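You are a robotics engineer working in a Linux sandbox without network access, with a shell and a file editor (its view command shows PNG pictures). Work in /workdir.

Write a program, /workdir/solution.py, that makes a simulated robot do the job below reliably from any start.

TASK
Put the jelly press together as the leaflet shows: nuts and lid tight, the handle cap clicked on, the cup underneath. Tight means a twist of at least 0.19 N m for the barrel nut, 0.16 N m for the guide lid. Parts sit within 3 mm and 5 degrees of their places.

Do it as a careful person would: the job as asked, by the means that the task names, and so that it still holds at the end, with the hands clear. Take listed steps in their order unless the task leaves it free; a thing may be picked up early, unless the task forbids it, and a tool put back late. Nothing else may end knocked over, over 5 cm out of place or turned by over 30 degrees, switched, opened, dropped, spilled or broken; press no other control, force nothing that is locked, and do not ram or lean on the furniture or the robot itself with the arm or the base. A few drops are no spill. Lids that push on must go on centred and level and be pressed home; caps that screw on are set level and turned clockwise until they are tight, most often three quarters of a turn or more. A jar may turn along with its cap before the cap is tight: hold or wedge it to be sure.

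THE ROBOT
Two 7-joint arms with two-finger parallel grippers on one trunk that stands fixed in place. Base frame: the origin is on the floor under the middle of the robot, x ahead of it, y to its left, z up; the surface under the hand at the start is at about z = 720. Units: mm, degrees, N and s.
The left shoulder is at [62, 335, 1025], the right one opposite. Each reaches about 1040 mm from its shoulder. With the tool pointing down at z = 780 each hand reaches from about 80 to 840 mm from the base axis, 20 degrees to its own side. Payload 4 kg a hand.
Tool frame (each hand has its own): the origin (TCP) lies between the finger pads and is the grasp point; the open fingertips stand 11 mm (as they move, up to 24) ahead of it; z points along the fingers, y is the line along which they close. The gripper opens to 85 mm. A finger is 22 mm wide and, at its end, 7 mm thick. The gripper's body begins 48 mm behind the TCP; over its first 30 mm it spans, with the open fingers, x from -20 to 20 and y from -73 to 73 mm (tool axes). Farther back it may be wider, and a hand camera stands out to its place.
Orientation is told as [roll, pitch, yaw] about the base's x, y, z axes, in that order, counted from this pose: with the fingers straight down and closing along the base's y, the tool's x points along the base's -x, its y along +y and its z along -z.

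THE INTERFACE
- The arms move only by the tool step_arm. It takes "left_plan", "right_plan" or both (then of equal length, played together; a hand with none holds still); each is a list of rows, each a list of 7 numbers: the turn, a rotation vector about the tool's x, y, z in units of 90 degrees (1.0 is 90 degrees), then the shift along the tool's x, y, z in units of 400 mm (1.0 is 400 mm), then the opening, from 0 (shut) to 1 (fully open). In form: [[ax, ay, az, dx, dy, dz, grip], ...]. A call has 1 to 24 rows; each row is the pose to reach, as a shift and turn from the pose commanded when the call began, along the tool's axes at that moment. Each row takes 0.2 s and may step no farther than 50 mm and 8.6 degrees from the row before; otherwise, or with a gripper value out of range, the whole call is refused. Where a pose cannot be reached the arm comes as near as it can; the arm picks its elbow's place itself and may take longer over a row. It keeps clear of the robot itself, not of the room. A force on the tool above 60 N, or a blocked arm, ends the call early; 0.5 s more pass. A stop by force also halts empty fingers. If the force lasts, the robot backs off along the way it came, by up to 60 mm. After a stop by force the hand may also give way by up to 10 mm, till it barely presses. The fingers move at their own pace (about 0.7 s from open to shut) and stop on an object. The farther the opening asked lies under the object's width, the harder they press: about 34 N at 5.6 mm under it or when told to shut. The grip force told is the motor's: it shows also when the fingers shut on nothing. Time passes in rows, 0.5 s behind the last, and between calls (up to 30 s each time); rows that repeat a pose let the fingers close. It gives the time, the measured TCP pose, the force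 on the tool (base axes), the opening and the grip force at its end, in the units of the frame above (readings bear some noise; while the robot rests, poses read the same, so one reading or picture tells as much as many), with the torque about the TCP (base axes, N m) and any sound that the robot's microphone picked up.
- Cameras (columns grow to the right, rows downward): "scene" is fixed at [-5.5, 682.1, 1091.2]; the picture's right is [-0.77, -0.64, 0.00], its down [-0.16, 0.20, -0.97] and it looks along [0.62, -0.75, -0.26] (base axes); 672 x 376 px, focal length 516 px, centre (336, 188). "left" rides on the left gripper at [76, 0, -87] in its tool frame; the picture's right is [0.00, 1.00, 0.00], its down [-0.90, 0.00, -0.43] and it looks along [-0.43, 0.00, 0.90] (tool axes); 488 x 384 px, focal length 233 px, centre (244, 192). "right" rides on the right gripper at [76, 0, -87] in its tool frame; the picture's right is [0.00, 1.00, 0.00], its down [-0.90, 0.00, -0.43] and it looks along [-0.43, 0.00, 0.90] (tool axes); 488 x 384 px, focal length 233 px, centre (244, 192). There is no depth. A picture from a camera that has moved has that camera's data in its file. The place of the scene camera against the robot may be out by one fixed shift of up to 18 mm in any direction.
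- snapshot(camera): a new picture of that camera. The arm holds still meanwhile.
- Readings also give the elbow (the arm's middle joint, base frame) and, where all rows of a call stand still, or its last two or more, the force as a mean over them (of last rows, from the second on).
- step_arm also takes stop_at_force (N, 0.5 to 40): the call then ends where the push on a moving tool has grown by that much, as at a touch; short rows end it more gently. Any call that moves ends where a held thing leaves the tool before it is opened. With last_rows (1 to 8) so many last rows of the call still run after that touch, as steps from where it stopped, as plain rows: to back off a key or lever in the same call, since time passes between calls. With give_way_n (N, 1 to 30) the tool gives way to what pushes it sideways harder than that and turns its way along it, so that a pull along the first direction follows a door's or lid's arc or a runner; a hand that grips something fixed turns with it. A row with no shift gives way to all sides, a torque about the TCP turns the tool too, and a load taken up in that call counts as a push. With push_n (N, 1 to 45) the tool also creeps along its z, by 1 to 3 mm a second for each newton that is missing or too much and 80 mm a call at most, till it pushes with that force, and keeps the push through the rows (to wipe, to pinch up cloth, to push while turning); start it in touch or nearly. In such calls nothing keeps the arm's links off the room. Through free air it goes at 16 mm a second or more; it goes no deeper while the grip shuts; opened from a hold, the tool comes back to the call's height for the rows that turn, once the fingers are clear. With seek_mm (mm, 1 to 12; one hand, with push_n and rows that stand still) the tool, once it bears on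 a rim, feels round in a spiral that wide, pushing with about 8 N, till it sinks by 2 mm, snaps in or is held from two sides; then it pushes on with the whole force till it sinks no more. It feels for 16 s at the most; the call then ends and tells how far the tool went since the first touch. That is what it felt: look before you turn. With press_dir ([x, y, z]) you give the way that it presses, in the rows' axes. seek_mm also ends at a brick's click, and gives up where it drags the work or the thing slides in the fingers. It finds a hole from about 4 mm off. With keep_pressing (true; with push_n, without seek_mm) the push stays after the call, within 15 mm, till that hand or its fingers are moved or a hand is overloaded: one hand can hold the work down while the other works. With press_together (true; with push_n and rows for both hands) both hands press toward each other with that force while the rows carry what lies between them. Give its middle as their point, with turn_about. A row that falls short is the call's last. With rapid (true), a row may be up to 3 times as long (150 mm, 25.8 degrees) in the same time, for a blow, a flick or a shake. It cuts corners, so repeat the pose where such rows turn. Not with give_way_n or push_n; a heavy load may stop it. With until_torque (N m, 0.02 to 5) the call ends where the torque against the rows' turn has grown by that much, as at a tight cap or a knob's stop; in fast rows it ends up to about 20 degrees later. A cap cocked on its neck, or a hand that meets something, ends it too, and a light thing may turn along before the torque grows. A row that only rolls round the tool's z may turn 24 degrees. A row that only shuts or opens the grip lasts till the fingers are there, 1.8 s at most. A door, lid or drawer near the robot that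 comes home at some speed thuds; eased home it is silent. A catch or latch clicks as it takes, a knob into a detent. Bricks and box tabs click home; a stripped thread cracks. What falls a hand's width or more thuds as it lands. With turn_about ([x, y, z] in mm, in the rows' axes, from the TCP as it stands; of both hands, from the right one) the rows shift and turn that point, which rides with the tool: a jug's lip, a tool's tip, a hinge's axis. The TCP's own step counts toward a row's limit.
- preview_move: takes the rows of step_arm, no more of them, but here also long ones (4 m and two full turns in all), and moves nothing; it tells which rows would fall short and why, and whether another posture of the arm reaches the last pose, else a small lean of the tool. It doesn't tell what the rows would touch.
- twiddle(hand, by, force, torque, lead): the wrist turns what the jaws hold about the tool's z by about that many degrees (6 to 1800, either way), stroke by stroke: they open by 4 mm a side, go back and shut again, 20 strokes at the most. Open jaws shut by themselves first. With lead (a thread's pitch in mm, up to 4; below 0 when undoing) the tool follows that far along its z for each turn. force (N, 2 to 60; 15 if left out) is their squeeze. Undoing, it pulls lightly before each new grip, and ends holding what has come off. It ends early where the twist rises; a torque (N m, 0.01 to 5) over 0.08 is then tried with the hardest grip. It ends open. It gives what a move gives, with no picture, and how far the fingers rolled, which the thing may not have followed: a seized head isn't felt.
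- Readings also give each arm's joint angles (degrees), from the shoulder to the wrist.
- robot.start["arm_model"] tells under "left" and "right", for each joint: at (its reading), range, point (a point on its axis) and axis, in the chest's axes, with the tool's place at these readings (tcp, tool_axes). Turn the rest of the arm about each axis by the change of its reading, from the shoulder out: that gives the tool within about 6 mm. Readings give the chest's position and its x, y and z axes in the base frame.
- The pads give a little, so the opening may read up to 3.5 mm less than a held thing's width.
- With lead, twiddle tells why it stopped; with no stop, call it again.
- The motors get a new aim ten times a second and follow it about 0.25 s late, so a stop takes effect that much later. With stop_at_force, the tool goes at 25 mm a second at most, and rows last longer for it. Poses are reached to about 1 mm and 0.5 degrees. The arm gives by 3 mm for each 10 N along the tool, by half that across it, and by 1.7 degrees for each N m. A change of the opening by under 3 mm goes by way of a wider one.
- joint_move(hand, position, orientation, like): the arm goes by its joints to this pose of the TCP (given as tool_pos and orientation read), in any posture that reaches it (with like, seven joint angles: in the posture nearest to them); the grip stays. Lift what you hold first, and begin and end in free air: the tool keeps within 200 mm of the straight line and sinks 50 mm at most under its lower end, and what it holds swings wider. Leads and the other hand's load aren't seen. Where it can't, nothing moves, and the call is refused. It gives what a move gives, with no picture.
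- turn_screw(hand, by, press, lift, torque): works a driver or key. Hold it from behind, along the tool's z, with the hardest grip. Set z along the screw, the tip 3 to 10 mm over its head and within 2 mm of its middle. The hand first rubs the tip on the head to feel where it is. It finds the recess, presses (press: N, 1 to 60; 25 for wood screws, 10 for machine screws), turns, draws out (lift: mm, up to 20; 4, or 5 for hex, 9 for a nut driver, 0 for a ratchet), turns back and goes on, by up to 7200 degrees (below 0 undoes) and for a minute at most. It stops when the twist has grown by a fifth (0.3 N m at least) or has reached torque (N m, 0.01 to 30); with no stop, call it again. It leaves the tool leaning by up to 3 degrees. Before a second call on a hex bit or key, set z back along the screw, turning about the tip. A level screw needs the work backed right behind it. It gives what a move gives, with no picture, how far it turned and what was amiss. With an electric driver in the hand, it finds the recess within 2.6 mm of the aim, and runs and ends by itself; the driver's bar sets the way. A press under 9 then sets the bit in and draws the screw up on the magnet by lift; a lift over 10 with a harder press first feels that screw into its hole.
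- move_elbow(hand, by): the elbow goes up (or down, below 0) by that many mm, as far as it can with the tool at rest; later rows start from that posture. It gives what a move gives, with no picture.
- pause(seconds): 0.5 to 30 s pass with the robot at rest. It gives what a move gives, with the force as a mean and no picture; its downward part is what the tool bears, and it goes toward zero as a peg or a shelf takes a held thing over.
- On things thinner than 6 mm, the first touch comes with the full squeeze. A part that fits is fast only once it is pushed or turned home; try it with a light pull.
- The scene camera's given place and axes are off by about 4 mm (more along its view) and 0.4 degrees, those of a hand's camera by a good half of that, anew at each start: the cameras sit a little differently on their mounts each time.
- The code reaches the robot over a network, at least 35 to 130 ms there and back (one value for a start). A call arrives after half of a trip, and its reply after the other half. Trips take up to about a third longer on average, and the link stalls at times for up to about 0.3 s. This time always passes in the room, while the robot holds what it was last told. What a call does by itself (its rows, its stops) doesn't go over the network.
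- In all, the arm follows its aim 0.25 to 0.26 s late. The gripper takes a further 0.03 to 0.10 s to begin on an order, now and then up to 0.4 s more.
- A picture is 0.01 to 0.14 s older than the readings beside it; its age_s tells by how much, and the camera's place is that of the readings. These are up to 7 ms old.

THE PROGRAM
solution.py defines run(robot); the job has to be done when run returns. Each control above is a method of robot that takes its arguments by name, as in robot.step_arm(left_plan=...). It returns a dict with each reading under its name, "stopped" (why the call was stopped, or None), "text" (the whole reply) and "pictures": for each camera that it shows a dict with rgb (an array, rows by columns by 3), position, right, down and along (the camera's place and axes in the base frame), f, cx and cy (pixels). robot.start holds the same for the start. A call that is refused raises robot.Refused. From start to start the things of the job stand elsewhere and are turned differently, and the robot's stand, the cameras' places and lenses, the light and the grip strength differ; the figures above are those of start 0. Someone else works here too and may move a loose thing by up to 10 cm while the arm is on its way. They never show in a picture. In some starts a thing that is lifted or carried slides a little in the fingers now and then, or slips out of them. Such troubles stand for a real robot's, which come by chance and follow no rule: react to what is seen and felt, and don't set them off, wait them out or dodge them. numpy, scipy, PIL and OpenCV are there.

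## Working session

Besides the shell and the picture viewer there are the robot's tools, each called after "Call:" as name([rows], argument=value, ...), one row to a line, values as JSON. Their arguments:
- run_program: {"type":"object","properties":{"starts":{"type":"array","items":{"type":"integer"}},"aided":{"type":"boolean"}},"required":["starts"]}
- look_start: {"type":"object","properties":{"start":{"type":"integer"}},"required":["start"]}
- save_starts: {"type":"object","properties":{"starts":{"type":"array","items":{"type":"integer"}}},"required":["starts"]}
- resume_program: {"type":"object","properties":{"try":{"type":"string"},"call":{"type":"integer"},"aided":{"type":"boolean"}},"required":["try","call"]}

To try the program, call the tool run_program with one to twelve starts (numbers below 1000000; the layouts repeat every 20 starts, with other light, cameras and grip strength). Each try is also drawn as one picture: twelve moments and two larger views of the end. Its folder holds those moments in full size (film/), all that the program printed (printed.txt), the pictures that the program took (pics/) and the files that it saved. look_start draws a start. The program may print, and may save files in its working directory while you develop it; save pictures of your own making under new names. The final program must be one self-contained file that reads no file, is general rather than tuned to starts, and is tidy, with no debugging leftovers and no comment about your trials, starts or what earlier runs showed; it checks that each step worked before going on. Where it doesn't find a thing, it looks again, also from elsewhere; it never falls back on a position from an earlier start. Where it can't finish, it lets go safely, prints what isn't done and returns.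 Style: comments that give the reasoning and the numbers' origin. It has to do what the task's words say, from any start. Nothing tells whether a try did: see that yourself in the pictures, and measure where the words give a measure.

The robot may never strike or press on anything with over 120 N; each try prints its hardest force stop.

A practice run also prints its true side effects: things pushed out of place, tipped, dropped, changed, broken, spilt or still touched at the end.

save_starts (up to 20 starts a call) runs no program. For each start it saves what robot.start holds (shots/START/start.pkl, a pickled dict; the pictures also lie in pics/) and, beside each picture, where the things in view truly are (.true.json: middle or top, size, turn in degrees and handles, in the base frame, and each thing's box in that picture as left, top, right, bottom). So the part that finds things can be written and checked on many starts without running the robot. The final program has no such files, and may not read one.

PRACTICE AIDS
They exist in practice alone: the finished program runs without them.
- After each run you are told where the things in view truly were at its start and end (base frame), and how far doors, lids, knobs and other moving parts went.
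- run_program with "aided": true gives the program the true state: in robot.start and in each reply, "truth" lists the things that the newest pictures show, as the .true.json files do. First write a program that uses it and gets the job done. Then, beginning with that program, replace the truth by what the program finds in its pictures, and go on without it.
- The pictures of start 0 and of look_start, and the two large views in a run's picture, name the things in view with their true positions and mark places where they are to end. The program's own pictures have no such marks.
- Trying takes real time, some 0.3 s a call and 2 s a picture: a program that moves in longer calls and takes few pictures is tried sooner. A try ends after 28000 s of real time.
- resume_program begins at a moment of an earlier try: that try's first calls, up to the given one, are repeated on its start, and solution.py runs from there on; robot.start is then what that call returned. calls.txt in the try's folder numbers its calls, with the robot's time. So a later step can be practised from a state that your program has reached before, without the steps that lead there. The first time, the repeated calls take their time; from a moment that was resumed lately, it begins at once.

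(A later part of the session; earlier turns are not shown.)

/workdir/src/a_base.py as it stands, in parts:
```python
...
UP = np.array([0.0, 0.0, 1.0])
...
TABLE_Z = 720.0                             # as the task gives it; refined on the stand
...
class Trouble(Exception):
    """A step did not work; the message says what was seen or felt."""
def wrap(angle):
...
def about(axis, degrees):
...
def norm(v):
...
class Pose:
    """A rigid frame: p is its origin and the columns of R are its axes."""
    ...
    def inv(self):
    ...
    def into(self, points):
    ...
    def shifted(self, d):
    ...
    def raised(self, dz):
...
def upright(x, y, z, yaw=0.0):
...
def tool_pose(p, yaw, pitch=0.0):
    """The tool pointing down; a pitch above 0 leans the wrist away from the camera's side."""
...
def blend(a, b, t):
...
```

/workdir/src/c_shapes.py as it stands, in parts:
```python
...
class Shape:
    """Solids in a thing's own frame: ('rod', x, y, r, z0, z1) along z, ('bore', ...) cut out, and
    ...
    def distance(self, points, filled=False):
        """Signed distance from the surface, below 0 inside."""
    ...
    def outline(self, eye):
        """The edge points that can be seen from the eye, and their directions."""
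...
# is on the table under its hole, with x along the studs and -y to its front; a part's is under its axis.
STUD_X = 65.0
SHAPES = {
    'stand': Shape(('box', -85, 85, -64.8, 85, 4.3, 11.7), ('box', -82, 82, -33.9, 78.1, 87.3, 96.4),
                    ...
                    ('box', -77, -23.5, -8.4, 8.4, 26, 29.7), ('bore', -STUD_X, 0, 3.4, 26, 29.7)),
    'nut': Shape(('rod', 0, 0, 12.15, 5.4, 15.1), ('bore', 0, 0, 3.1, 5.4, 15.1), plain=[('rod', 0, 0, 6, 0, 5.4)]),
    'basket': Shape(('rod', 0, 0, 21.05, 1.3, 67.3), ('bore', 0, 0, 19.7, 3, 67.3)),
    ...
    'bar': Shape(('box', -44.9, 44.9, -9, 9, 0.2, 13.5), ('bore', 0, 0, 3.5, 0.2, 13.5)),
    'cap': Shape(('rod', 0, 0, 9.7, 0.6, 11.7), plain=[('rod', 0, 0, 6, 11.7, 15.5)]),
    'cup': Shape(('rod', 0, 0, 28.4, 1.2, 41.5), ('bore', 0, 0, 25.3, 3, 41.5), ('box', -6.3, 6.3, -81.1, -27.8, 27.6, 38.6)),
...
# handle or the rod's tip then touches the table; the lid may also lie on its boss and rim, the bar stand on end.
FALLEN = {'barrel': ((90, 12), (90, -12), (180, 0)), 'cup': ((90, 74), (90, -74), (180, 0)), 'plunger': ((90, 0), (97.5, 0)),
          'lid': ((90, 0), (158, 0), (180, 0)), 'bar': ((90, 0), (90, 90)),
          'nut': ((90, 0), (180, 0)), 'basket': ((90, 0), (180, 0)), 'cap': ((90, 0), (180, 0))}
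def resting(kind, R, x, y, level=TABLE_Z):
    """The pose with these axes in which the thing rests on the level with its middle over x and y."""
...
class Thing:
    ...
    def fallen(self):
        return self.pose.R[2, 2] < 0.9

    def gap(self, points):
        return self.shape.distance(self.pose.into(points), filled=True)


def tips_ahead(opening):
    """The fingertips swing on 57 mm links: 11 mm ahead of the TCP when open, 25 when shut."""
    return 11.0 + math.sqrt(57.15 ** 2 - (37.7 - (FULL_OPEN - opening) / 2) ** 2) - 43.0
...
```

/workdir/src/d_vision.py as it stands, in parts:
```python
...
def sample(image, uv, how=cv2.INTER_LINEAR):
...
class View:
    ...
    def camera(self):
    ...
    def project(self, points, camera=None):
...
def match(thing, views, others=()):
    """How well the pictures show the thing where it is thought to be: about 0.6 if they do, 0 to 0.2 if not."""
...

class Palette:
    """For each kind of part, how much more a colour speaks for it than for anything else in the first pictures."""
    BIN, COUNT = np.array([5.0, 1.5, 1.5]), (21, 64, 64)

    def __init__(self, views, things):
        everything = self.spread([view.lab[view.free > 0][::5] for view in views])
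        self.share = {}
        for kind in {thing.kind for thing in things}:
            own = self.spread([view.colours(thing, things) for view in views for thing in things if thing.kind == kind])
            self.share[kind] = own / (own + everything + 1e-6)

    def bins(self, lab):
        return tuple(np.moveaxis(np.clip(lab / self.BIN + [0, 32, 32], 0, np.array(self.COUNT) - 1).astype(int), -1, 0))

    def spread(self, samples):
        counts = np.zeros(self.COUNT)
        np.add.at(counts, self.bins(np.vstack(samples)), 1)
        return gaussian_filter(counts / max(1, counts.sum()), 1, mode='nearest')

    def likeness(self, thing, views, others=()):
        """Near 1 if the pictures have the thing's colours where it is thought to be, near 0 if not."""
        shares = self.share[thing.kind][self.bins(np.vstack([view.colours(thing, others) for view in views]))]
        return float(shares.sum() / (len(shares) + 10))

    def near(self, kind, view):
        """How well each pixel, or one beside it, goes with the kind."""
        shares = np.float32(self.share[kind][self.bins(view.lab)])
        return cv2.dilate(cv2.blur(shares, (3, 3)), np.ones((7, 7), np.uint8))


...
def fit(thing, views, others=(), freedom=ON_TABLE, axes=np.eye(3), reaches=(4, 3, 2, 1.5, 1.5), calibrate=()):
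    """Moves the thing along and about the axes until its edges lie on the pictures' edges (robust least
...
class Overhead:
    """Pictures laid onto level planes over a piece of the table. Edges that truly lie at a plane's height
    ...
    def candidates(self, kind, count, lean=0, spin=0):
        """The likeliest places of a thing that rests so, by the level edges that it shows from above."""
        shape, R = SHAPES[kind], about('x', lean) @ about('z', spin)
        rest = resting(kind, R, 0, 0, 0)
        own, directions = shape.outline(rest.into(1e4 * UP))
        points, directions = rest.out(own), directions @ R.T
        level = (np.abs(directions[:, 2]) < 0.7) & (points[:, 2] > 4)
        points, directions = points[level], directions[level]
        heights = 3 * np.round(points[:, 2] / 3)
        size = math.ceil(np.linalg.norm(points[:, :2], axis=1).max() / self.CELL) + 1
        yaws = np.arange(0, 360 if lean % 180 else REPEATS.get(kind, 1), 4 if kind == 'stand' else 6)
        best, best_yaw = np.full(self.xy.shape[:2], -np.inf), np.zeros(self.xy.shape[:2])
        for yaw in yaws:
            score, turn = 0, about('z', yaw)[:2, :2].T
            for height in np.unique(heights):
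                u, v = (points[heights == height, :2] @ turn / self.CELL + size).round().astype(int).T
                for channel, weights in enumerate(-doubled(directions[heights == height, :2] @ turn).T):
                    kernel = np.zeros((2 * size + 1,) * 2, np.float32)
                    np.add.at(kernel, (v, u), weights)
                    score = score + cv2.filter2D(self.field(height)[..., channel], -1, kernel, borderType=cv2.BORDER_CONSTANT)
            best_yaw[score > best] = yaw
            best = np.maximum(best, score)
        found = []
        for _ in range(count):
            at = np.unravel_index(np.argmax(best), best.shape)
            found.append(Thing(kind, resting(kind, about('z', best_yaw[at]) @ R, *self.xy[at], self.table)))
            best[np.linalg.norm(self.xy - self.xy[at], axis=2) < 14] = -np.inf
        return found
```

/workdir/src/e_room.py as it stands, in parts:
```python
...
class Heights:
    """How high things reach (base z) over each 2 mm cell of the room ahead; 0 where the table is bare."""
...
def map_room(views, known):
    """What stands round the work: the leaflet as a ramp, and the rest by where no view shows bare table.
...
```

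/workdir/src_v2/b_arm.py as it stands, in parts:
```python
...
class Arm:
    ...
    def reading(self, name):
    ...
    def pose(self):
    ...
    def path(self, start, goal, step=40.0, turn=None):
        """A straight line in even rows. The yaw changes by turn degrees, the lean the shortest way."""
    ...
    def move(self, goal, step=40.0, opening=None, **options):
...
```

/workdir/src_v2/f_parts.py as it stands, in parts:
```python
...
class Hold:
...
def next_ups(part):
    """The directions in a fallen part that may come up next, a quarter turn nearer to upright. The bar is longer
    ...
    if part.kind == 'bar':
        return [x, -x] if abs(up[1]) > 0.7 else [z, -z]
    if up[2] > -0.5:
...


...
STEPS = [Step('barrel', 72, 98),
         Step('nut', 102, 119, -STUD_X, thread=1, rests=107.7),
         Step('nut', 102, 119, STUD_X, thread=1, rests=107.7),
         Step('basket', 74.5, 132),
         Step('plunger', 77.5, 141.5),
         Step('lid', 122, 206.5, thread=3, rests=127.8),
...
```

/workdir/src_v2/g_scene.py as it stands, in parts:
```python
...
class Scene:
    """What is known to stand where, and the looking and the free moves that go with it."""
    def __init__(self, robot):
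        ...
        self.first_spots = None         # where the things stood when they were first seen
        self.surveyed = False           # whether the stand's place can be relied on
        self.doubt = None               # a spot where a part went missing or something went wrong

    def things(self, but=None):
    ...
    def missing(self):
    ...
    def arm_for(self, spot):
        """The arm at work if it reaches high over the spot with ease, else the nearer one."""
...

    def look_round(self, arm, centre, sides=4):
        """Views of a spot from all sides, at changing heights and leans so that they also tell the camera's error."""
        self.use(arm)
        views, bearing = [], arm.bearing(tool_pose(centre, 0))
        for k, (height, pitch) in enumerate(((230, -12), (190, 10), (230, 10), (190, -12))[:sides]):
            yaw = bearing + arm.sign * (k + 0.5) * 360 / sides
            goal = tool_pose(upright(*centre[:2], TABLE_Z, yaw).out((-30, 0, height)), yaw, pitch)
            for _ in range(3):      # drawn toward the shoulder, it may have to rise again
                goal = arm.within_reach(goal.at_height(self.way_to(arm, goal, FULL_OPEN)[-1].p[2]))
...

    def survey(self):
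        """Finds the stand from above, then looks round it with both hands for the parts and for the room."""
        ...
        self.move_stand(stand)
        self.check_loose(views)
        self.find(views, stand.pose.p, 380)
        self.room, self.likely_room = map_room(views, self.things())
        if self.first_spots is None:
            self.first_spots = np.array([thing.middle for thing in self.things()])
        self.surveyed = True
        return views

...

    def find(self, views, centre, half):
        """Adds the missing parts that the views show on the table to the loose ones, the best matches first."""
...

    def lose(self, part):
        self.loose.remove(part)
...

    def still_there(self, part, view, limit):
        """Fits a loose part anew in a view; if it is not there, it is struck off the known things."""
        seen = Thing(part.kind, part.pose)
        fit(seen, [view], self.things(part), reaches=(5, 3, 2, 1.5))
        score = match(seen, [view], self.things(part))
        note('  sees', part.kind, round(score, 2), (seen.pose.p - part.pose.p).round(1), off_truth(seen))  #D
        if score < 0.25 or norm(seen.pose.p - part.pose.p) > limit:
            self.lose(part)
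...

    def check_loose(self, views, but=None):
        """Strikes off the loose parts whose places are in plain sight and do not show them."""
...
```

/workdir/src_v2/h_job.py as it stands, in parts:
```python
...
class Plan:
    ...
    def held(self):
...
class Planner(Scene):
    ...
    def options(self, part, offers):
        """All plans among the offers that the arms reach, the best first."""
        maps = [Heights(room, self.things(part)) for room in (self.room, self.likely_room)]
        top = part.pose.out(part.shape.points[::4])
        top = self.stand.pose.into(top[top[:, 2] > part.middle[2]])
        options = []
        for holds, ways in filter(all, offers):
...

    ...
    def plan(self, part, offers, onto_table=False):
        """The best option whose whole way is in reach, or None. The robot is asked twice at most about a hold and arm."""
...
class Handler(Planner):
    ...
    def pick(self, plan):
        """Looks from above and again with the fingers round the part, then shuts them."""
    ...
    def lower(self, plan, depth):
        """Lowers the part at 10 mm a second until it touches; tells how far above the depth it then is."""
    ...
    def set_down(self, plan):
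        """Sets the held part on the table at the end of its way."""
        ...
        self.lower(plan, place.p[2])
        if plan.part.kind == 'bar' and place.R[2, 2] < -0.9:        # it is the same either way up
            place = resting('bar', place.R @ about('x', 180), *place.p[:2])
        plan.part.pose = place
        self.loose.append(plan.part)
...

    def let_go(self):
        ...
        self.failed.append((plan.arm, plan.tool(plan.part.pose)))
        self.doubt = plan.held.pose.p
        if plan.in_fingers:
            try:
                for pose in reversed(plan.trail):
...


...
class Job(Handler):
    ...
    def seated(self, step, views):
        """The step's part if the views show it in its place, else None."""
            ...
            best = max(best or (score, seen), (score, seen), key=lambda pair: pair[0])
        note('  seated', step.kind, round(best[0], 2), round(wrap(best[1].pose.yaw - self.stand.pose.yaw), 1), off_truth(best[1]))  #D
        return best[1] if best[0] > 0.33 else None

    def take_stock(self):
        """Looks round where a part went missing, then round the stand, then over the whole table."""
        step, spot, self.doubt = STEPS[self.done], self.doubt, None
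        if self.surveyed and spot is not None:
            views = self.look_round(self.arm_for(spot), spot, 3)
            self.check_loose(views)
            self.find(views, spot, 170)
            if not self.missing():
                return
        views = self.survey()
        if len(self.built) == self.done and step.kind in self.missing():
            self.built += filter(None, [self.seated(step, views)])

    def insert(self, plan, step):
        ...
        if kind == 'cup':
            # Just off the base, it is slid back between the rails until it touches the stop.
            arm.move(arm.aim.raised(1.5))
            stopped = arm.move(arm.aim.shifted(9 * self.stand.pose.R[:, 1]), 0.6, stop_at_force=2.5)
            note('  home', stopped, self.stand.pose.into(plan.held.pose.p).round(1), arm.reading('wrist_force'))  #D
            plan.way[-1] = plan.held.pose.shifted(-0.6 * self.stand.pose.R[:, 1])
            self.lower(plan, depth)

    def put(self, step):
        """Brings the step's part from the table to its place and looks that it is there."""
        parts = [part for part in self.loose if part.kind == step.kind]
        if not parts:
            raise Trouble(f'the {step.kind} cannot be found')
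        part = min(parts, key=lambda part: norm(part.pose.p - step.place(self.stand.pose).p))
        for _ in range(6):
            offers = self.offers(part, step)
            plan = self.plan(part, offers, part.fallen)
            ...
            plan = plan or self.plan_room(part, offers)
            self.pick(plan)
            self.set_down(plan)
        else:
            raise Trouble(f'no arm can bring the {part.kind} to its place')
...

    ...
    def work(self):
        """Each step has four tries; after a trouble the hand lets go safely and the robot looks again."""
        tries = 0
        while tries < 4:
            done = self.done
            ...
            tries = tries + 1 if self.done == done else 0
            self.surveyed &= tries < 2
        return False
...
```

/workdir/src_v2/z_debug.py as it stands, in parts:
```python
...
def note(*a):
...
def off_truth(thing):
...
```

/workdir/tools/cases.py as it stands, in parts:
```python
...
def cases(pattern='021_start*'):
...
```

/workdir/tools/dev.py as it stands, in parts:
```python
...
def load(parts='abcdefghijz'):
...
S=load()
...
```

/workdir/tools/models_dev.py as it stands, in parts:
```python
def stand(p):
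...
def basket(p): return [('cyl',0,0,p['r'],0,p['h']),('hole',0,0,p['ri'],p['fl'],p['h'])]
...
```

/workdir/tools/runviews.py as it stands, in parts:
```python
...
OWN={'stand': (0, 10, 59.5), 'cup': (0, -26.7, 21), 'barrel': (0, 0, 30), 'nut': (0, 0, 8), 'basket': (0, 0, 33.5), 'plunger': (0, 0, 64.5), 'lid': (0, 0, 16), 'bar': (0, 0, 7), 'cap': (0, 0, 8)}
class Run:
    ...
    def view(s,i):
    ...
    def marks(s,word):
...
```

View /workdir/view/a.png

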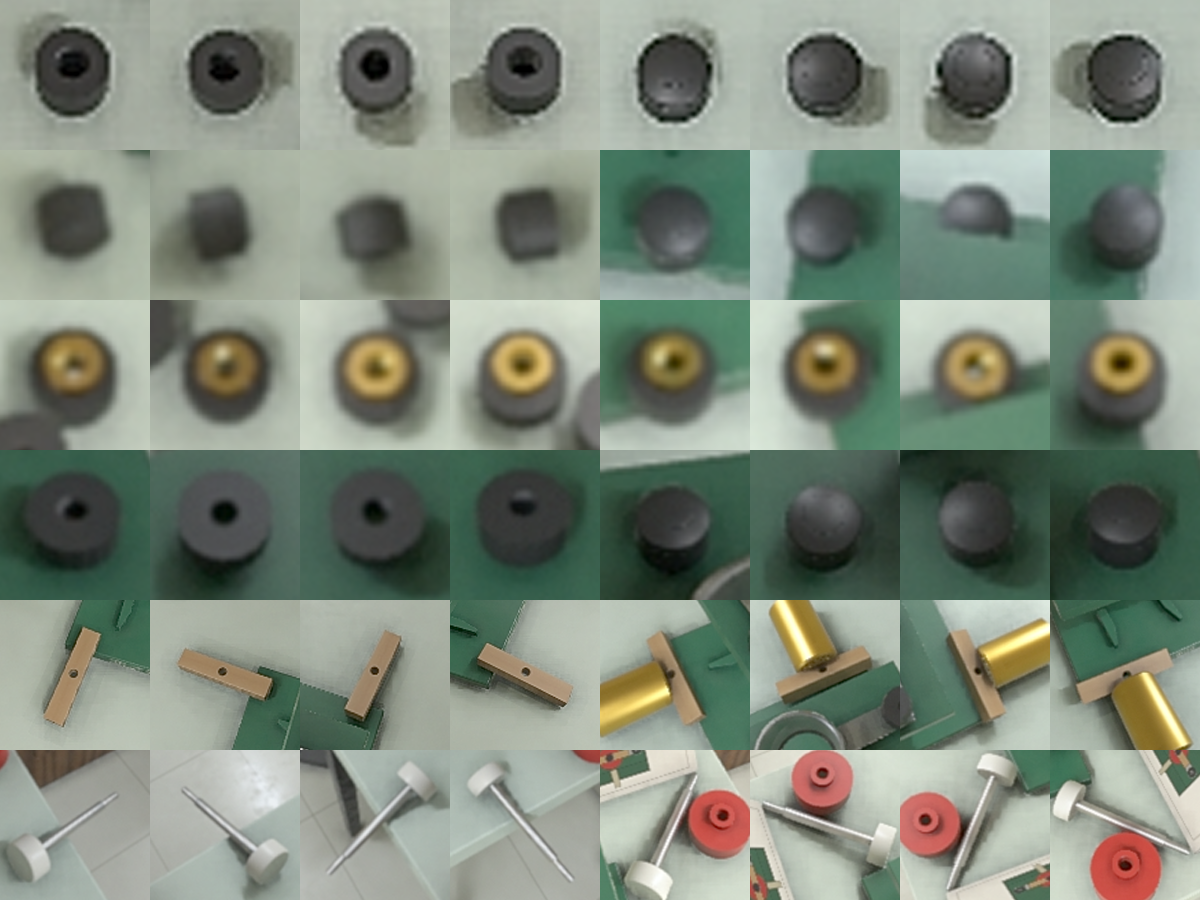

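```bash
cd /workdir && python3 - <<'E'
import sys; sys.path.insert(0,'tools'); from sub import sub
sub('c_shapes.py',
("""Shape(('rod', 0, 0, 12.15, 5.4, 15.1), ('bore', 0, 0, 3.1, 5.4, 15.1), plain=[('rod', 0, 0, 6, 0, 5.4)]),""",
 """Shape(('rod', 0, 0, 12.15, 5.4, 15.1), ('rod', 0, 0, 8.4, 0.3, 5.4), ('bore', 0, 0, 3.1, 0.3, 15.1)),"""),
("""Shape(('rod', 0, 0, 9.7, 0.6, 11.7), plain""","""Shape(('rod', 0, 0, 9.7, 0.6, 11.7), ('bore', 0, 0, 3.8, 0.6, 8), plain"""),
("""'barrel': ((90, 12), (90, -12), (180, 0))""","""'barrel': ((90, 0), (90, 12), (90, -12), (180, 0))"""),
)
E
cat > /tmp/v.py <<'E'
import sys; sys.path.insert(0,'/workdir/tools')
from cases import *
C={c['name']:c for c in cases()}; K=pickle.load(open('/tmp/cand.pkl','rb'))
g=np.arange(-15,15.1,2); D=np.array([(x,y) for x in g for y in g if x*x+y*y<225])
def feats(v):
    L=cv2.GaussianBlur(np.log(v.lab[...,0]+5),(0,0),.8)
    xx,yy,xy=(cv2.Sobel(L,cv2.CV_32F,*d,ksize=3)/4 for d in ((2,0),(0,2),(1,1)))
    low=(xx+yy)/2-np.sqrt(((xx-yy)/2)**2+xy**2)
    return np.maximum(low,0), np.sqrt(np.abs(xx*yy-xy*xy)), np.linalg.norm(v.field,axis=2)
for n in ('0basket3','1basket3','3basket3','5basket3','2basket3','18basket3'):
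    c=C[n]; r=c['run']
    th=S.Thing('basket',S.Pose(*K[n][1 if n[0]=='2' else 0][3:])) if n in K else S.Thing('basket',S.upright(*c['truth']['centre'][:2],720))
    V=[r.view(i) for i in range(c['views'][0],c['views'][2])]; S.fit(th,V[-4:]); print(n)
    for z,sg in ((1.3,-1),(67.3,1)):
        out=[]
        for v in V:
            e=th.pose.into(v.camera().p)-(0,0,z); cos=sg*e[2]/S.norm(e)
            if cos>.25:
                d=D[D@e[:2]<0]; uv=v.project(th.pose.out(np.c_[d,np.full(len(d),z)]))
                if S.sample(v.free,uv).min()>.99: out.append('c%.2f '%cos+'/'.join('%.0f'%(k*S.sample(f,uv).mean()) for k,f in zip((1e4,1e3,100),feats(v))))
        print('   ',z,'  '.join(out))
E
python3 /tmp/v.py
```

```text
0basket3
    1.3 c0.29 47/36/61
    67.3 c0.41 136/80/57
1basket3
    1.3 c0.31 29/24/55
    67.3 c0.46 62/35/46
3basket3
    1.3 c0.30 47/29/45  c0.49 30/21/43  c0.28 16/21/37
    67.3 
5basket3
    1.3 
    67.3 c0.32 70/41/59
2basket3
    1.3 
    67.3 c0.94 14/11/15  c0.91 12/6/8  c0.88 9/8/13  c0.88 18/12/19  c0.93 15/11/10  c0.95 10/9/8  c0.85 17/12/14
18basket3
    1.3 
    67.3 c0.91 7/8/16  c0.82 9/6/8  c0.96 2/9/21  c0.89 10/8/9  c0.93 10/8/10  c0.95 11/8/10  c0.86 7/6/8
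```

```bash
cd /workdir && python3 - <<'E'
import sys; sys.path.insert(0,'tools'); from sub import sub
sub('c_shapes.py',
("""        return self.pose.R[2, 2] < 0.9
""","""        return self.pose.R[2, 2] < 0.999
"""),
("""    def gap(self, points):
        return self.shape.distance(self.pose.into(points), filled=True)
""","""    def gap(self, points):
        return self.shape.distance(self.pose.into(points), filled=True)

    def overlaps(self, other):
        return any((a.gap(b.pose.out(b.shape.core)) < 0).mean() > 0.1 for a, b in ((self, other), (other, self)))
"""))
sub('d_vision.py',
("""class Palette:""","""def pierced_end_down(basket, views):
    \"\"\"The basket's outline is the same from either end, but its floor is full of edges (0.5 or more) where the far
    half of its mouth shows a smooth wall (0.2 or less). Above 0 if that fits the pose, below 0 if it is reversed.\"\"\"
    disc, votes = basket.shape.core[np.linalg.norm(basket.shape.core[:, :2], axis=1) < 15, :2], [0.0]
    for view, (z, outward) in itertools.product(views, ((basket.shape.low[2], -1), (basket.shape.high[2], 1))):
        eye = basket.pose.into(view.camera().p) - z * UP
        far = disc[disc @ eye[:2] < 0]
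        uv = view.project(basket.pose.out(np.c_[far, np.full(len(far), z)]))
        if outward * eye[2] > 0.5 * norm(eye) and sample(view.free, uv).min() > 0.99:
            votes.append(outward * (0.35 - np.linalg.norm(sample(view.field, uv), axis=1).mean()))
    note('    votes', np.round(votes[1:], 2), basket.pose.R[:, 2].round(1))  #D
    return float(np.mean(votes))


class Palette:"""),
("""            found.append(Thing(kind, resting(kind, about('z', best_yaw[at]) @ R, *self.xy[at], self.table)))
""","""            for back in (0, 180)[:1 + (lean == 90)]:        # from above, a lying part looks much the same either way round
                found.append(Thing(kind, resting(kind, about('z', best_yaw[at] + back) @ R, *self.xy[at], self.table)))
"""))
s=open('src/g_scene.py').read()
a=s.index("    def find(self, views, centre, half):"); b=s.index("    def lose(self, part):")
s=s[:a]+'''    def accept(self, scored):
        """Takes the best of the scored poses as those of the missing parts."""
        for score, thing in sorted(scored, key=lambda pair: -pair[0]):
            if score > 0.3 and thing.kind in self.missing() and not any(map(thing.overlaps, self.things())):
                self.loose.append(thing)
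                note('found', thing.kind, round(score, 2), thing.pose.p.round(), 'axis', thing.pose.R[:, 2].round(2), off_truth(thing), 'next', [(round(s, 2), t.pose.R[:, 2].round(1).tolist()) for s, t in sorted(scored, key=lambda pair: -pair[0]) if t.kind == thing.kind and t.pose.R[:, 2] @ thing.pose.R[:, 2] < 0.7][:1])  #D

    def find_first(self, views):
        """At first, everything stands upright on the table; this is also when the parts' colours are learnt."""
        overhead = Overhead(views, TABLE_Z, self.stand.pose.p, 380, behind=[self.stand])
        guesses = [thing for kind in sorted(set(self.missing())) for thing in overhead.candidates(kind, 5)]
        for thing in guesses:
            fit(thing, views, [self.stand], reaches=(4, 2.5, 1.5))
        self.accept([(match(thing, views, [self.stand]), thing) for thing in guesses])
        self.first_spots = np.array([thing.middle for thing in self.things()])
        self.palette = Palette(views, self.things())

    def score(self, thing, views):
        """Edges count most, colours weed out look-alikes, and in doubt a part is taken as still upright."""
        known = self.things()
        if any(map(thing.overlaps, known)):
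            return 0.0
        score = match(thing, views, known) * math.sqrt(self.palette.likeness(thing, views, known)) + 0.03 * (not thing.fallen)
        return score + (pierced_end_down(thing, views) if thing.kind == 'basket' and score > 0.3 else 0)

    def find_again(self, views, centre, half):
        """A missing part may have been moved, or have fallen any way up onto the table or onto the stand."""
        known, scored = self.things(), []
        for kind in sorted(set(self.missing())):
            weights, rests = [self.palette.near(kind, view) for view in views], []
            for level, around, reach in ((0, centre, half), (BASE_TOP, self.stand.pose.p, 90), (PLATE_TOP, self.stand.pose.p, 90)):
                overhead = Overhead(views, TABLE_Z + level, around, reach, weights=weights)
                for thing in itertools.chain(*(overhead.candidates(kind, 3, *rest) for rest in ((0, 0), *FALLEN[kind]))):
                    if self.palette.likeness(thing, views, known) > 0.2:
                        fit(thing, views, known, reaches=(4, 2.5, 1.5))
                        rests.append((self.score(thing, views), thing))
            for _, rest in sorted(rests, key=lambda pair: -pair[0])[:4]:
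                # It may also lean on something. The bar's roll is left to the pads, which set it square.
                leaning = Thing(kind, rest.pose)
                fit(leaning, views, known, (8, 8, 8, 15 * (kind != 'bar'), 15, 15), rest.pose.R, (5, 4, 3, 2, 1.5, 1.5))
                scored.append((self.score(leaning, views) - 0.06, leaning))
            scored += rests
        self.accept(scored)

    def look_close(self, part):
        """Finds a part anew in four low views, two of them along its axis."""
        x, y, _ = part.pose.R[:, 2]
        views = self.look_round(self.arm_for(part.middle), part.middle, along=math.degrees(math.atan2(y, x)))
        self.loose.remove(part)
        self.check_loose(views)
        self.find_again(views, part.middle, 110)

'''+s[b:]
open('src/g_scene.py','w').write(s)
sub('g_scene.py',
("""        self.surveyed = False           # whether""","""        self.palette = None
        self.surveyed = False           # whether"""),
("""    def look_round(self, arm, centre, sides=4):
        \"\"\"Views of a spot from all sides, at changing heights and leans so that they also tell the camera's error.\"\"\"
""","""    def look_round(self, arm, centre, sides=4, along=None):
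        \"\"\"Views of a spot from all sides, at changing heights and leans so that they also tell the camera's error.
        Given a direction to look along, they are taken from lower down and farther out.\"\"\"
"""),
("""        for k, (height, pitch) in enumerate(((230, -12), (190, 10), (230, 10), (190, -12))[:sides]):
            yaw = bearing + arm.sign * (k + 0.5) * 360 / sides
            goal = tool_pose(upright(*centre[:2], TABLE_Z, yaw).out((-30, 0, height)), yaw, pitch)
""","""        first, stations = 180 / sides, ((30, 230, -12), (30, 190, 10), (30, 230, 10), (30, 190, -12))
        if along is not None:
            first, stations = np.clip(arm.sign * (along - bearing) % 90, 15, 75), [(95, centre[2] - TABLE_Z + 100, -10)] * 4
        for k, (out, height, pitch) in enumerate(stations[:sides]):
            yaw = bearing + arm.sign * (first + k * 360 / sides)
            goal = tool_pose(upright(*centre[:2], TABLE_Z, yaw).out((-out, 0, height)), yaw, pitch)
"""),
("""        self.check_loose(views)
        self.find(views, stand.pose.p, 380)
        self.room, self.likely_room = map_room(views, self.things())
        if self.first_spots is None:
            self.first_spots = np.array([thing.middle for thing in self.things()])
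        self.surveyed = True
""","""        if self.palette is None:
            self.find_first(views)
            self.room, self.likely_room = map_room(views, self.things())
        self.surveyed = True
"""),
("""        seen = Thing(part.kind, part.pose)
        fit(seen, [view], self.things(part), reaches=(5, 3, 2, 1.5))
""","""        seen = Thing(part.kind, part.pose)
        if part.fallen and len(view.outline(seen, self.things(part))[0]) < len(part.shape.points) / 4:
            return note('  out of sight')      # a hand that leans far has it out of sight
        fit(seen, [view], self.things(part), reaches=(5, 3, 2, 1.5))
"""),
)
sub('c_shapes.py',("STUD_X = 65.0\n","STUD_X, BASE_TOP, PLATE_TOP = 65.0, 14.0, 97.0\n"))
sub('d_vision.py',
("""        shares = self.share[thing.kind][self.bins(""","""        if thing.kind not in self.share:
            return 1.0
        shares = self.share[thing.kind][self.bins("""),
("""        shares = np.float32(self.share[kind]""","""        if kind not in self.share:
            return view.free
        shares = np.float32(self.share[kind]"""))
sub('h_job.py',
("""        maps = [Heights(room, self.things(part)) for room in (self.room, self.likely_room)]
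""","""        maps = [Heights(room, self.things(part)) for room in (self.room, self.likely_room)]
        for heights in maps:        # the holds themselves keep the fingers off what the part rests on
            heights.grid[heights.grid < part.pose.out(part.shape.points)[:, 2].min()] = 0
"""),
("""        note('  seated', step.kind, round(best[0], 2), """,
"""        likeness = self.palette.likeness(best[1], views, others)
        note('  seated', step.kind, round(best[0], 2), 'like', round(likeness, 2), """),
("""        return best[1] if best[0] > 0.33 else None
""","""        return best[1] if best[0] > 0.3 and likeness > 0.3 else None
"""),
("""        step, spot, self.doubt = STEPS[self.done], self.doubt, None
        if self.surveyed and spot is not None:
            views = self.look_round(self.arm_for(spot), spot, 3)
            self.check_loose(views)
            self.find(views, spot, 170)
            if not self.missing():
                return
        views = self.survey()
        if len(self.built) == self.done and step.kind in self.missing():
            self.built += filter(None, [self.seated(step, views)])
""","""        spot, self.doubt = self.doubt, None
        if self.surveyed and spot is not None:
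            self.sort_out(self.look_round(self.arm_for(spot), spot, 3), spot, 200)
        if not self.surveyed or self.missing():
            self.sort_out(self.survey(), self.stand.pose.p, 380)

    def sort_out(self, views, centre, half):
        \"\"\"Finds the missing parts; the one for the present step may have dropped right into its place.\"\"\"
        step = STEPS[self.done]
        self.check_loose(views)
        if len(self.built) == self.done and step.kind in self.missing():
            self.built += filter(None, [self.seated(step, views)])
        known = len(self.loose)
        self.find_again(views, centre, half)
        for part in self.loose[known:]:
            if part in self.loose:
                self.look_close(part)
"""),
("""        parts = [part for part in self.loose if part.kind == step.kind]
        if not parts:
            raise Trouble(f'the {step.kind} cannot be found')
        part = min(parts, key=lambda part: norm(part.pose.p - step.place(self.stand.pose).p))
        for _ in range(6):
            offers""","""        for _ in range(7):
            parts = [part for part in self.loose if part.kind == step.kind]
            if not parts:
                raise Trouble(f'the {step.kind} cannot be found')
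            part = min(parts, key=lambda part: norm(part.pose.p - step.place(self.stand.pose).p))
            offers"""),
("""            self.pick(plan)
            self.set_down(plan)
        else:""","""            fallen = plan.part.fallen
            self.pick(plan)
            self.set_down(plan)
            if fallen:
                self.look_close(plan.part)
        else:"""),
("""        if plan.part.kind == 'bar' and place.R[2, 2] < -0.9:        # it is the same either way up
            place = resting('bar', place.R @ about('x', 180), *place.p[:2])
""",""),
("""        self.doubt = plan.held.pose.p
        if plan.in_fingers:
""","""        self.doubt = blend(plan.held.pose, plan.part.pose, 0.4).p       # a loss is noticed some way after it
        if plan.arm.opening < 1 and plan.arm.width > 3 and not plan.in_fingers:
            # Still held, but by another of its widths, so it has slid by up to a pad's length.
            plan.in_hand = plan.arm.pose.inv() @ plan.held.pose.raised(-38)
            plan.hold = Hold(plan.in_hand.inv(), plan.arm.width)
        if plan.in_fingers:
"""),
("""            # Just off the base, it is slid back between the rails until it touches the stop.
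            arm.move(arm.aim.raised(1.5))
            stopped = arm.move(arm.aim.shifted(9 * self.stand.pose.R[:, 1]), 0.6, stop_at_force=2.5)
            note('  home', stopped, self.stand.pose.into(plan.held.pose.p).round(1), arm.reading('wrist_force'))  #D
            plan.way[-1] = plan.held.pose.shifted(-0.6 * self.stand.pose.R[:, 1])
            self.lower(plan, depth)
""","""            self.slide_home(plan)
            self.lower(plan, depth)

    def slide_home(self, plan):
        \"\"\"Slides the cup back between the rails, just off the base, until it touches the stop. The arm gives
        about 2 mm by then, so a touch before that is the base's friction and calls for more lift.\"\"\"
        arm, back = plan.arm, self.stand.pose.R[:, 1]
        for lift in (2.5, 1.5):
            arm.move(arm.pose.raised(lift))
            arm.move(arm.aim.shifted((5 - self.stand.pose.into(plan.held.pose.p)[1]) * back), 0.6, stop_at_force=2.5)
            note('  home', self.stand.pose.into(plan.held.pose.p).round(1), arm.reading('wrist_force'))  #D
            if self.stand.pose.into(plan.held.pose.p)[1] > 0.5:
                break
        plan.way[-1] = plan.held.pose.shifted(-0.6 * back)
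"""),
("        while tries < 4:","        while tries < 6:"),("Each step has four tries","Each step has six tries"),("self.surveyed &= tries < 2","self.surveyed &= tries != 3"),
)
sub('f_parts.py',("""        return [x, -x] if abs(up[1]) > 0.7 else [z, -z]""","""        return [x, -x] if abs(up[1]) > 0.7 else [way for way in (z, -z) if up @ way > -0.5]"""))
E
cat > /tmp/e.py <<'E'
import sys; sys.path.insert(0,'/workdir/tools')
from cases import *
from multiprocessing import Pool
cv2.setNumThreads(1)
C=cases(); P={}
def scene(r,i,kind):
    if r.name not in P: P[r.name]=S.Palette([r.view(i) for i in range(12)],r.things(12))
    sc=S.Scene.__new__(S.Scene); k=r.things(i); sc.stand=k[0]; sc.loose=[]; sc.built=k[1:]; sc.palette=P[r.name]; sc.missing=lambda:[] if sc.loose else [kind]; return sc
def one(k):
    c=C[k]; r=c['run']; kind=c['kind']; t=c['truth']; t0=time.time(); i0,i1,i2=c['views']
    sc=scene(r,i0,kind); L=[]; S.note=lambda *a: L.append(a)
    sc.find_again([r.view(i) for i in range(i1,i2)],t['centre'],110)
    f=[l for l in L if l[0]=='found']
    if f: th=sc.loose[0]; print(c['name'],'tilt',t['tilt'],'got %.0f'%np.degrees(np.arccos(th.pose.R[2,2].clip(-1,1))),f[0][2],(th.pose.out(OWN[kind])-t['centre']).round(1),f[0][-1],'%.0fs'%(time.time()-t0),flush=True); return c['name'],(th.pose.p,th.pose.R)
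    print(c['name'],'NONE'); return c['name'],None
if __name__=='__main__':
    ks=[k for k,c in enumerate(C) if not c['plain'] or k%4==0]
    with Pool(2) as pool: pickle.dump(dict(pool.map(one,ks,1)),open('/tmp/poses.pkl','wb'))
    for n,i in (('020_start28',14),('018_start34',None)):
        r=Run(n); r.name=n
        if i is None: i=r.marks('left the tool')[0][0]+1
        sc=scene(r,i,'barrel'); S.note=print; sc.find_again([r.view(j) for j in range(i,i+3)],(510,200),200)
    r=Run('020_start0'); r.name='x'
    for kind,w in (('basket','left the tool'),('plunger','left the fingers')):
        i=r.marks(w)[0][0]+1; sc=scene(r,i,kind); sc.built=[t for t in sc.built if t.kind!='basket']; sc.find_again([r.view(j) for j in range(i,i+3)],(470,90),200); print([t for t in r.V[i]['truth'] if kind in t['name']])
E
OMP_NUM_THREADS=1 OPENBLAS_NUM_THREADS=1 timeout 570 python3 /tmp/e.py
```

```text
0basket3 tilt 90 got 90 0.51 [-0.1 -0.3 -1. ] [(0.49, [1.0, 0.1, 0.0])] 4s
0plunger4 tilt 0 got 0 0.53 [ 0.3 -0.   0.5] [(0.09, [0.0, -1.0, 0.0])] 9s
1basket3 tilt 90 got 90 0.5 [ 0.6 -0.4 -1. ] [(0.49, [0.7, -0.7, 0.0])] 5s
1plunger4 tilt 0 got 0 0.55 [ 0.1 -0.2  0.5] [(0.12, [0.3, 1.0, 0.0])] 10s
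0barrel0 tilt 0 got 0 0.56 [ 0.4 -0.2  0. ] [(0.39, [0.0, 0.0, -1.0])] 30s
1bar6 tilt 153 got 90 0.47 [-2.   1.7  2. ] [(0.46, [0.7, -0.7, 0.0])] 5s
1cap7 tilt 0 got 0 0.45 [-0.5  0.4  0. ] [(0.22, [-0.8, 0.6, 0.0])] 3s
12cap7 tilt 180 got 0 0.75 [0.2 0.6 0. ] [(0.7, [-0.0, -0.0, -1.0])] 3s
12bar6 tilt 169 got 11 0.66 [-0.5  0.1  0. ] [(0.45, [0.1, -1.0, -0.0])] 6s
14nut1 tilt 180 got 180 0.32 [ 1.   0.7 -0.9] [(0.29, [0.0, 0.0, 1.0])] 4s
14nut2 tilt 0 got 0 0.63 [ 0.2 -0.3  0. ] [(0.56, [1.0, 0.2, 0.0])] 4s
12cup8 tilt 0 got 0 0.68 [-0. -0.  0.] [(0.48, [0.0, -0.0, -1.0])] 16s
14plunger4 tilt 0 got 0 0.62 [0.3 0.9 0.5] [(0.13, [0.0, -1.0, -0.1])] 9s
14bar6 tilt 0 got 0 0.71 [ 0.6 -0.3  0. ] [(0.41, [1.0, 0.3, 0.0])] 5s
14lid5 tilt 0 got 0 0.79 [-0.2 -0.2  0. ] [(0.44, [-0.0, 0.0, -1.0])] 11s
14cap7 NONE
14cup8 tilt 91 got 90 0.49 [ 0.3 -0.4  0.1] [(0.31, [0.2, 1.0, 0.0])] 14s
18bar6 tilt 0 got 0 0.65 [ 0.  -0.2  0. ] [(0.35, [-1.0, -0.1, 0.0])] 4s
18cap7 tilt 0 got 0 0.48 [0.2 0.7 0. ] [(0.25, [-0.0, -0.0, -1.0])] 3s
18plunger4 NONE
18lid5 tilt 167 got 168 0.69 [-0.9 -0.3  0.3] [(0.54, [0.0, 0.0, 1.0])] 10s
19cap7 tilt 0 got 0 0.8 [-0.  0.  0.] [(0.46, [-0.0, -0.0, -1.0])] 3s
2basket3 tilt 0 got 0 0.93 [0.5 0.1 0.5] [(0.5, [-0.0, -0.0, -1.0])] 5s
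2plunger4 tilt 98 got 98 0.34 [-0.4 -0.9 -0.3] [(0.1, [-1.0, 0.0, -0.1])] 8s
19cup8 tilt 90 got 90 0.59 [-0.6 -0.7  0.1] [(0.45, [0.9, 0.4, 0.0])] 15s
2bar6 tilt 0 got 0 0.75 [ 0.1 -0.2  0. ] [(0.41, [-1.0, -0.1, 0.0])] 5s
3nut1 tilt 0 got 0 0.58 [-0.3  0.3  0. ] [(0.28, [-0.1, -0.1, -1.0])] 5s
3plunger4 NONE
3bar6 tilt 0 got 0 0.69 [ 0.1 -0.4  0. ] [(0.38, [1.0, 0.0, 0.0])] 3s
3basket3 NONE
3lid5 NONE
4nut1 tilt 180 got 180 0.39 [ 0.6  0.2 -0.9] [(0.35, [-0.0, 0.0, 1.0])] 4s
3cup8 tilt 0 got 0 0.74 [-0.5 -0.4  0. ] [(0.55, [-0.0, -0.0, -1.0])] 16s
5basket3 tilt 90 got 90 0.52 [ 0.1 -0.3 -1. ] [(0.52, [-0.3, 1.0, 0.0])] 4s
4cup8 NONE
5cap7 tilt 86 got 0 0.75 [ 2.   0.3 -2. ] [(0.48, [0.0, -0.0, -1.0])] 3s
5plunger4 tilt 98 got 98 0.39 [-0.1 -0.2 -0.3] [(0.17, [0.9, 0.5, 0.0])] 8s
7bar6 tilt 90 got 90 0.77 [-0.1  0.1  0. ] [(0.77, [-1.0, -0.1, 0.0])] 4s
7plunger4 tilt 98 got 98 0.42 [ 0.5  1.  -0.3] [(0.13, [-0.7, 0.7, 0.0])] 9s
9bar6 tilt 90 got 90 0.72 [-0.2  0.4  0. ] [(0.72, [-1.0, -0.2, 0.0])] 4s
9cap7 tilt 0 got 0 0.57 [-0.5 -0.1  0. ] [(0.32, [0.0, -0.0, -1.0])] 3s
7cup8 tilt 0 got 0 0.71 [-0.1 -0.3  0. ] [(0.51, [0.0, -0.0, -1.0])] 15s
9cup8 tilt 0 got 0 0.62 [ 0.1 -0.5  0. ] [(0.48, [0.0, -0.0, -1.0])] 14s
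found barrel 0.34 [513. 214. 744.] axis [0.49 0.87 0.  ]  next [(0.29, [-0.5, -0.9, 0.0])]
found barrel 0.39 [485. 126. 744.] axis [0.18 0.98 0.  ]  next [(0.37, [-0.2, -1.0, 0.0])]
    votes [ 0.16  0.16 -0.03] [0. 0. 1.]
    votes [ 0.13 -0.   -0.23] [0. 0. 1.]
    votes [-0.19 -0.19  0.01] [ 0. -0. -1.]
    votes [-0.14 -0.06  0.23] [-0. -0. -1.]
    votes [0.1  0.16 0.01] [0. 0. 1.]
    votes [-0.14 -0.15 -0.02] [-0. -0. -1.]
    votes [ 0.11  0.16 -0.01] [ 0. -0.  1.]
    votes [-0.13 -0.15 -0.03] [-0.  0. -1.]
    votes [ 0.1   0.17 -0.  ] [ 0. -0.  1.]
    votes [ 0.13  0.09 -0.27] [0. 0. 1.]
found basket 0.79 [430. 142. 734.] axis [0. 0. 1.]  next [(0.58, [-0.0, -0.0, -1.0])]
[{'name': 'pierced basket', 'centre': [430.0, 143.0, 767.0], 'size': [43.0, 42.0, 67.0], 'yaw': -93.0, 'tilt': 0, 'foot_top_z': [734.0, 801.0]}]
found plunger 0.52 [526. 111. 817.] axis [0. 0. 1.]  next [(0.18, [0.0, -1.0, 0.0])]
[{'name': 'plunger', 'centre': [525.0, 110.0, 881.0], 'size': [37.0, 36.0, 129.0], 'yaw': 63.0, 'tilt': 0, 'foot_top_z': [817.0, 946.0]}]
```

```bash
cd /workdir && cat > /tmp/v.py <<'E'
import sys; sys.path.insert(0,'/workdir/tools')
from runviews import *
for s in (34,1,3,7,16,26,30,11,2,13):
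    r=Run(f'020_start{s}'); n=len(r.V); V=[r.view(i) for i in range(n-4,n)]; th=r.things(n-1); stand=S.Thing('stand',th[0].pose); built=th[1:]
    S.fit(stand,V,built,reaches=(3,2,1.5))
    cup=S.Thing('cup',stand.pose@S.upright(0,0,14)); S.fit(cup,V,[stand]+built[:-1],reaches=(4,3,2,1.5,1.5))
    T={t['name']:t for v in r.V[-4:] for t in v['truth']}; st=S.things([T['press stand']])[0]; c=S.things([T['catch cup']])[0]
    p=S.Palette([r.view(i) for i in range(12)],r.things(12))
    print(s,'seen',stand.pose.into(cup.pose.p)[:2].round(1),round(S.wrap(cup.pose.yaw-stand.pose.yaw),1),'true',st.pose.into(c.pose.p)[:2].round(1),round(S.wrap(c.pose.yaw-st.pose.yaw),1),
      ' '.join('%s %.2f/%.2f'%(b.kind[:4],S.match(b,V,th),p.likeness(b,V,th)) for b in built))
    # single views after placing
    out=[]
    for i,l in r.marks('seated')[:9]:
        k=l.split()[2]; step=S.STEPS[len(r.things(i))-1-len([t for t in r.things(i)[1:] if t.pose.p[2]<725])]
        t=S.Thing(k,step.place(r.things(i)[0].pose,step.rests)); out.append('%s %s/%.2f'%(k[:4],l.split()[3],p.likeness(t,[r.view(i)],r.things(i))))
    print('      ',' '.join(out))
E
python3 /tmp/v.py
```

```text
Traceback (most recent call last):
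  File "/tmp/v.py", line 7, in <module>
    T={t['name']:t for v in r.V[-4:] for t in v['truth']}; st=S.things([T['press stand']])[0]; c=S.things([T['catch cup']])[0]
                                                              ^^^^^^^^
AttributeError: module 'sol' has no attribute 'things'. Did you mean: 'Thing'?
```

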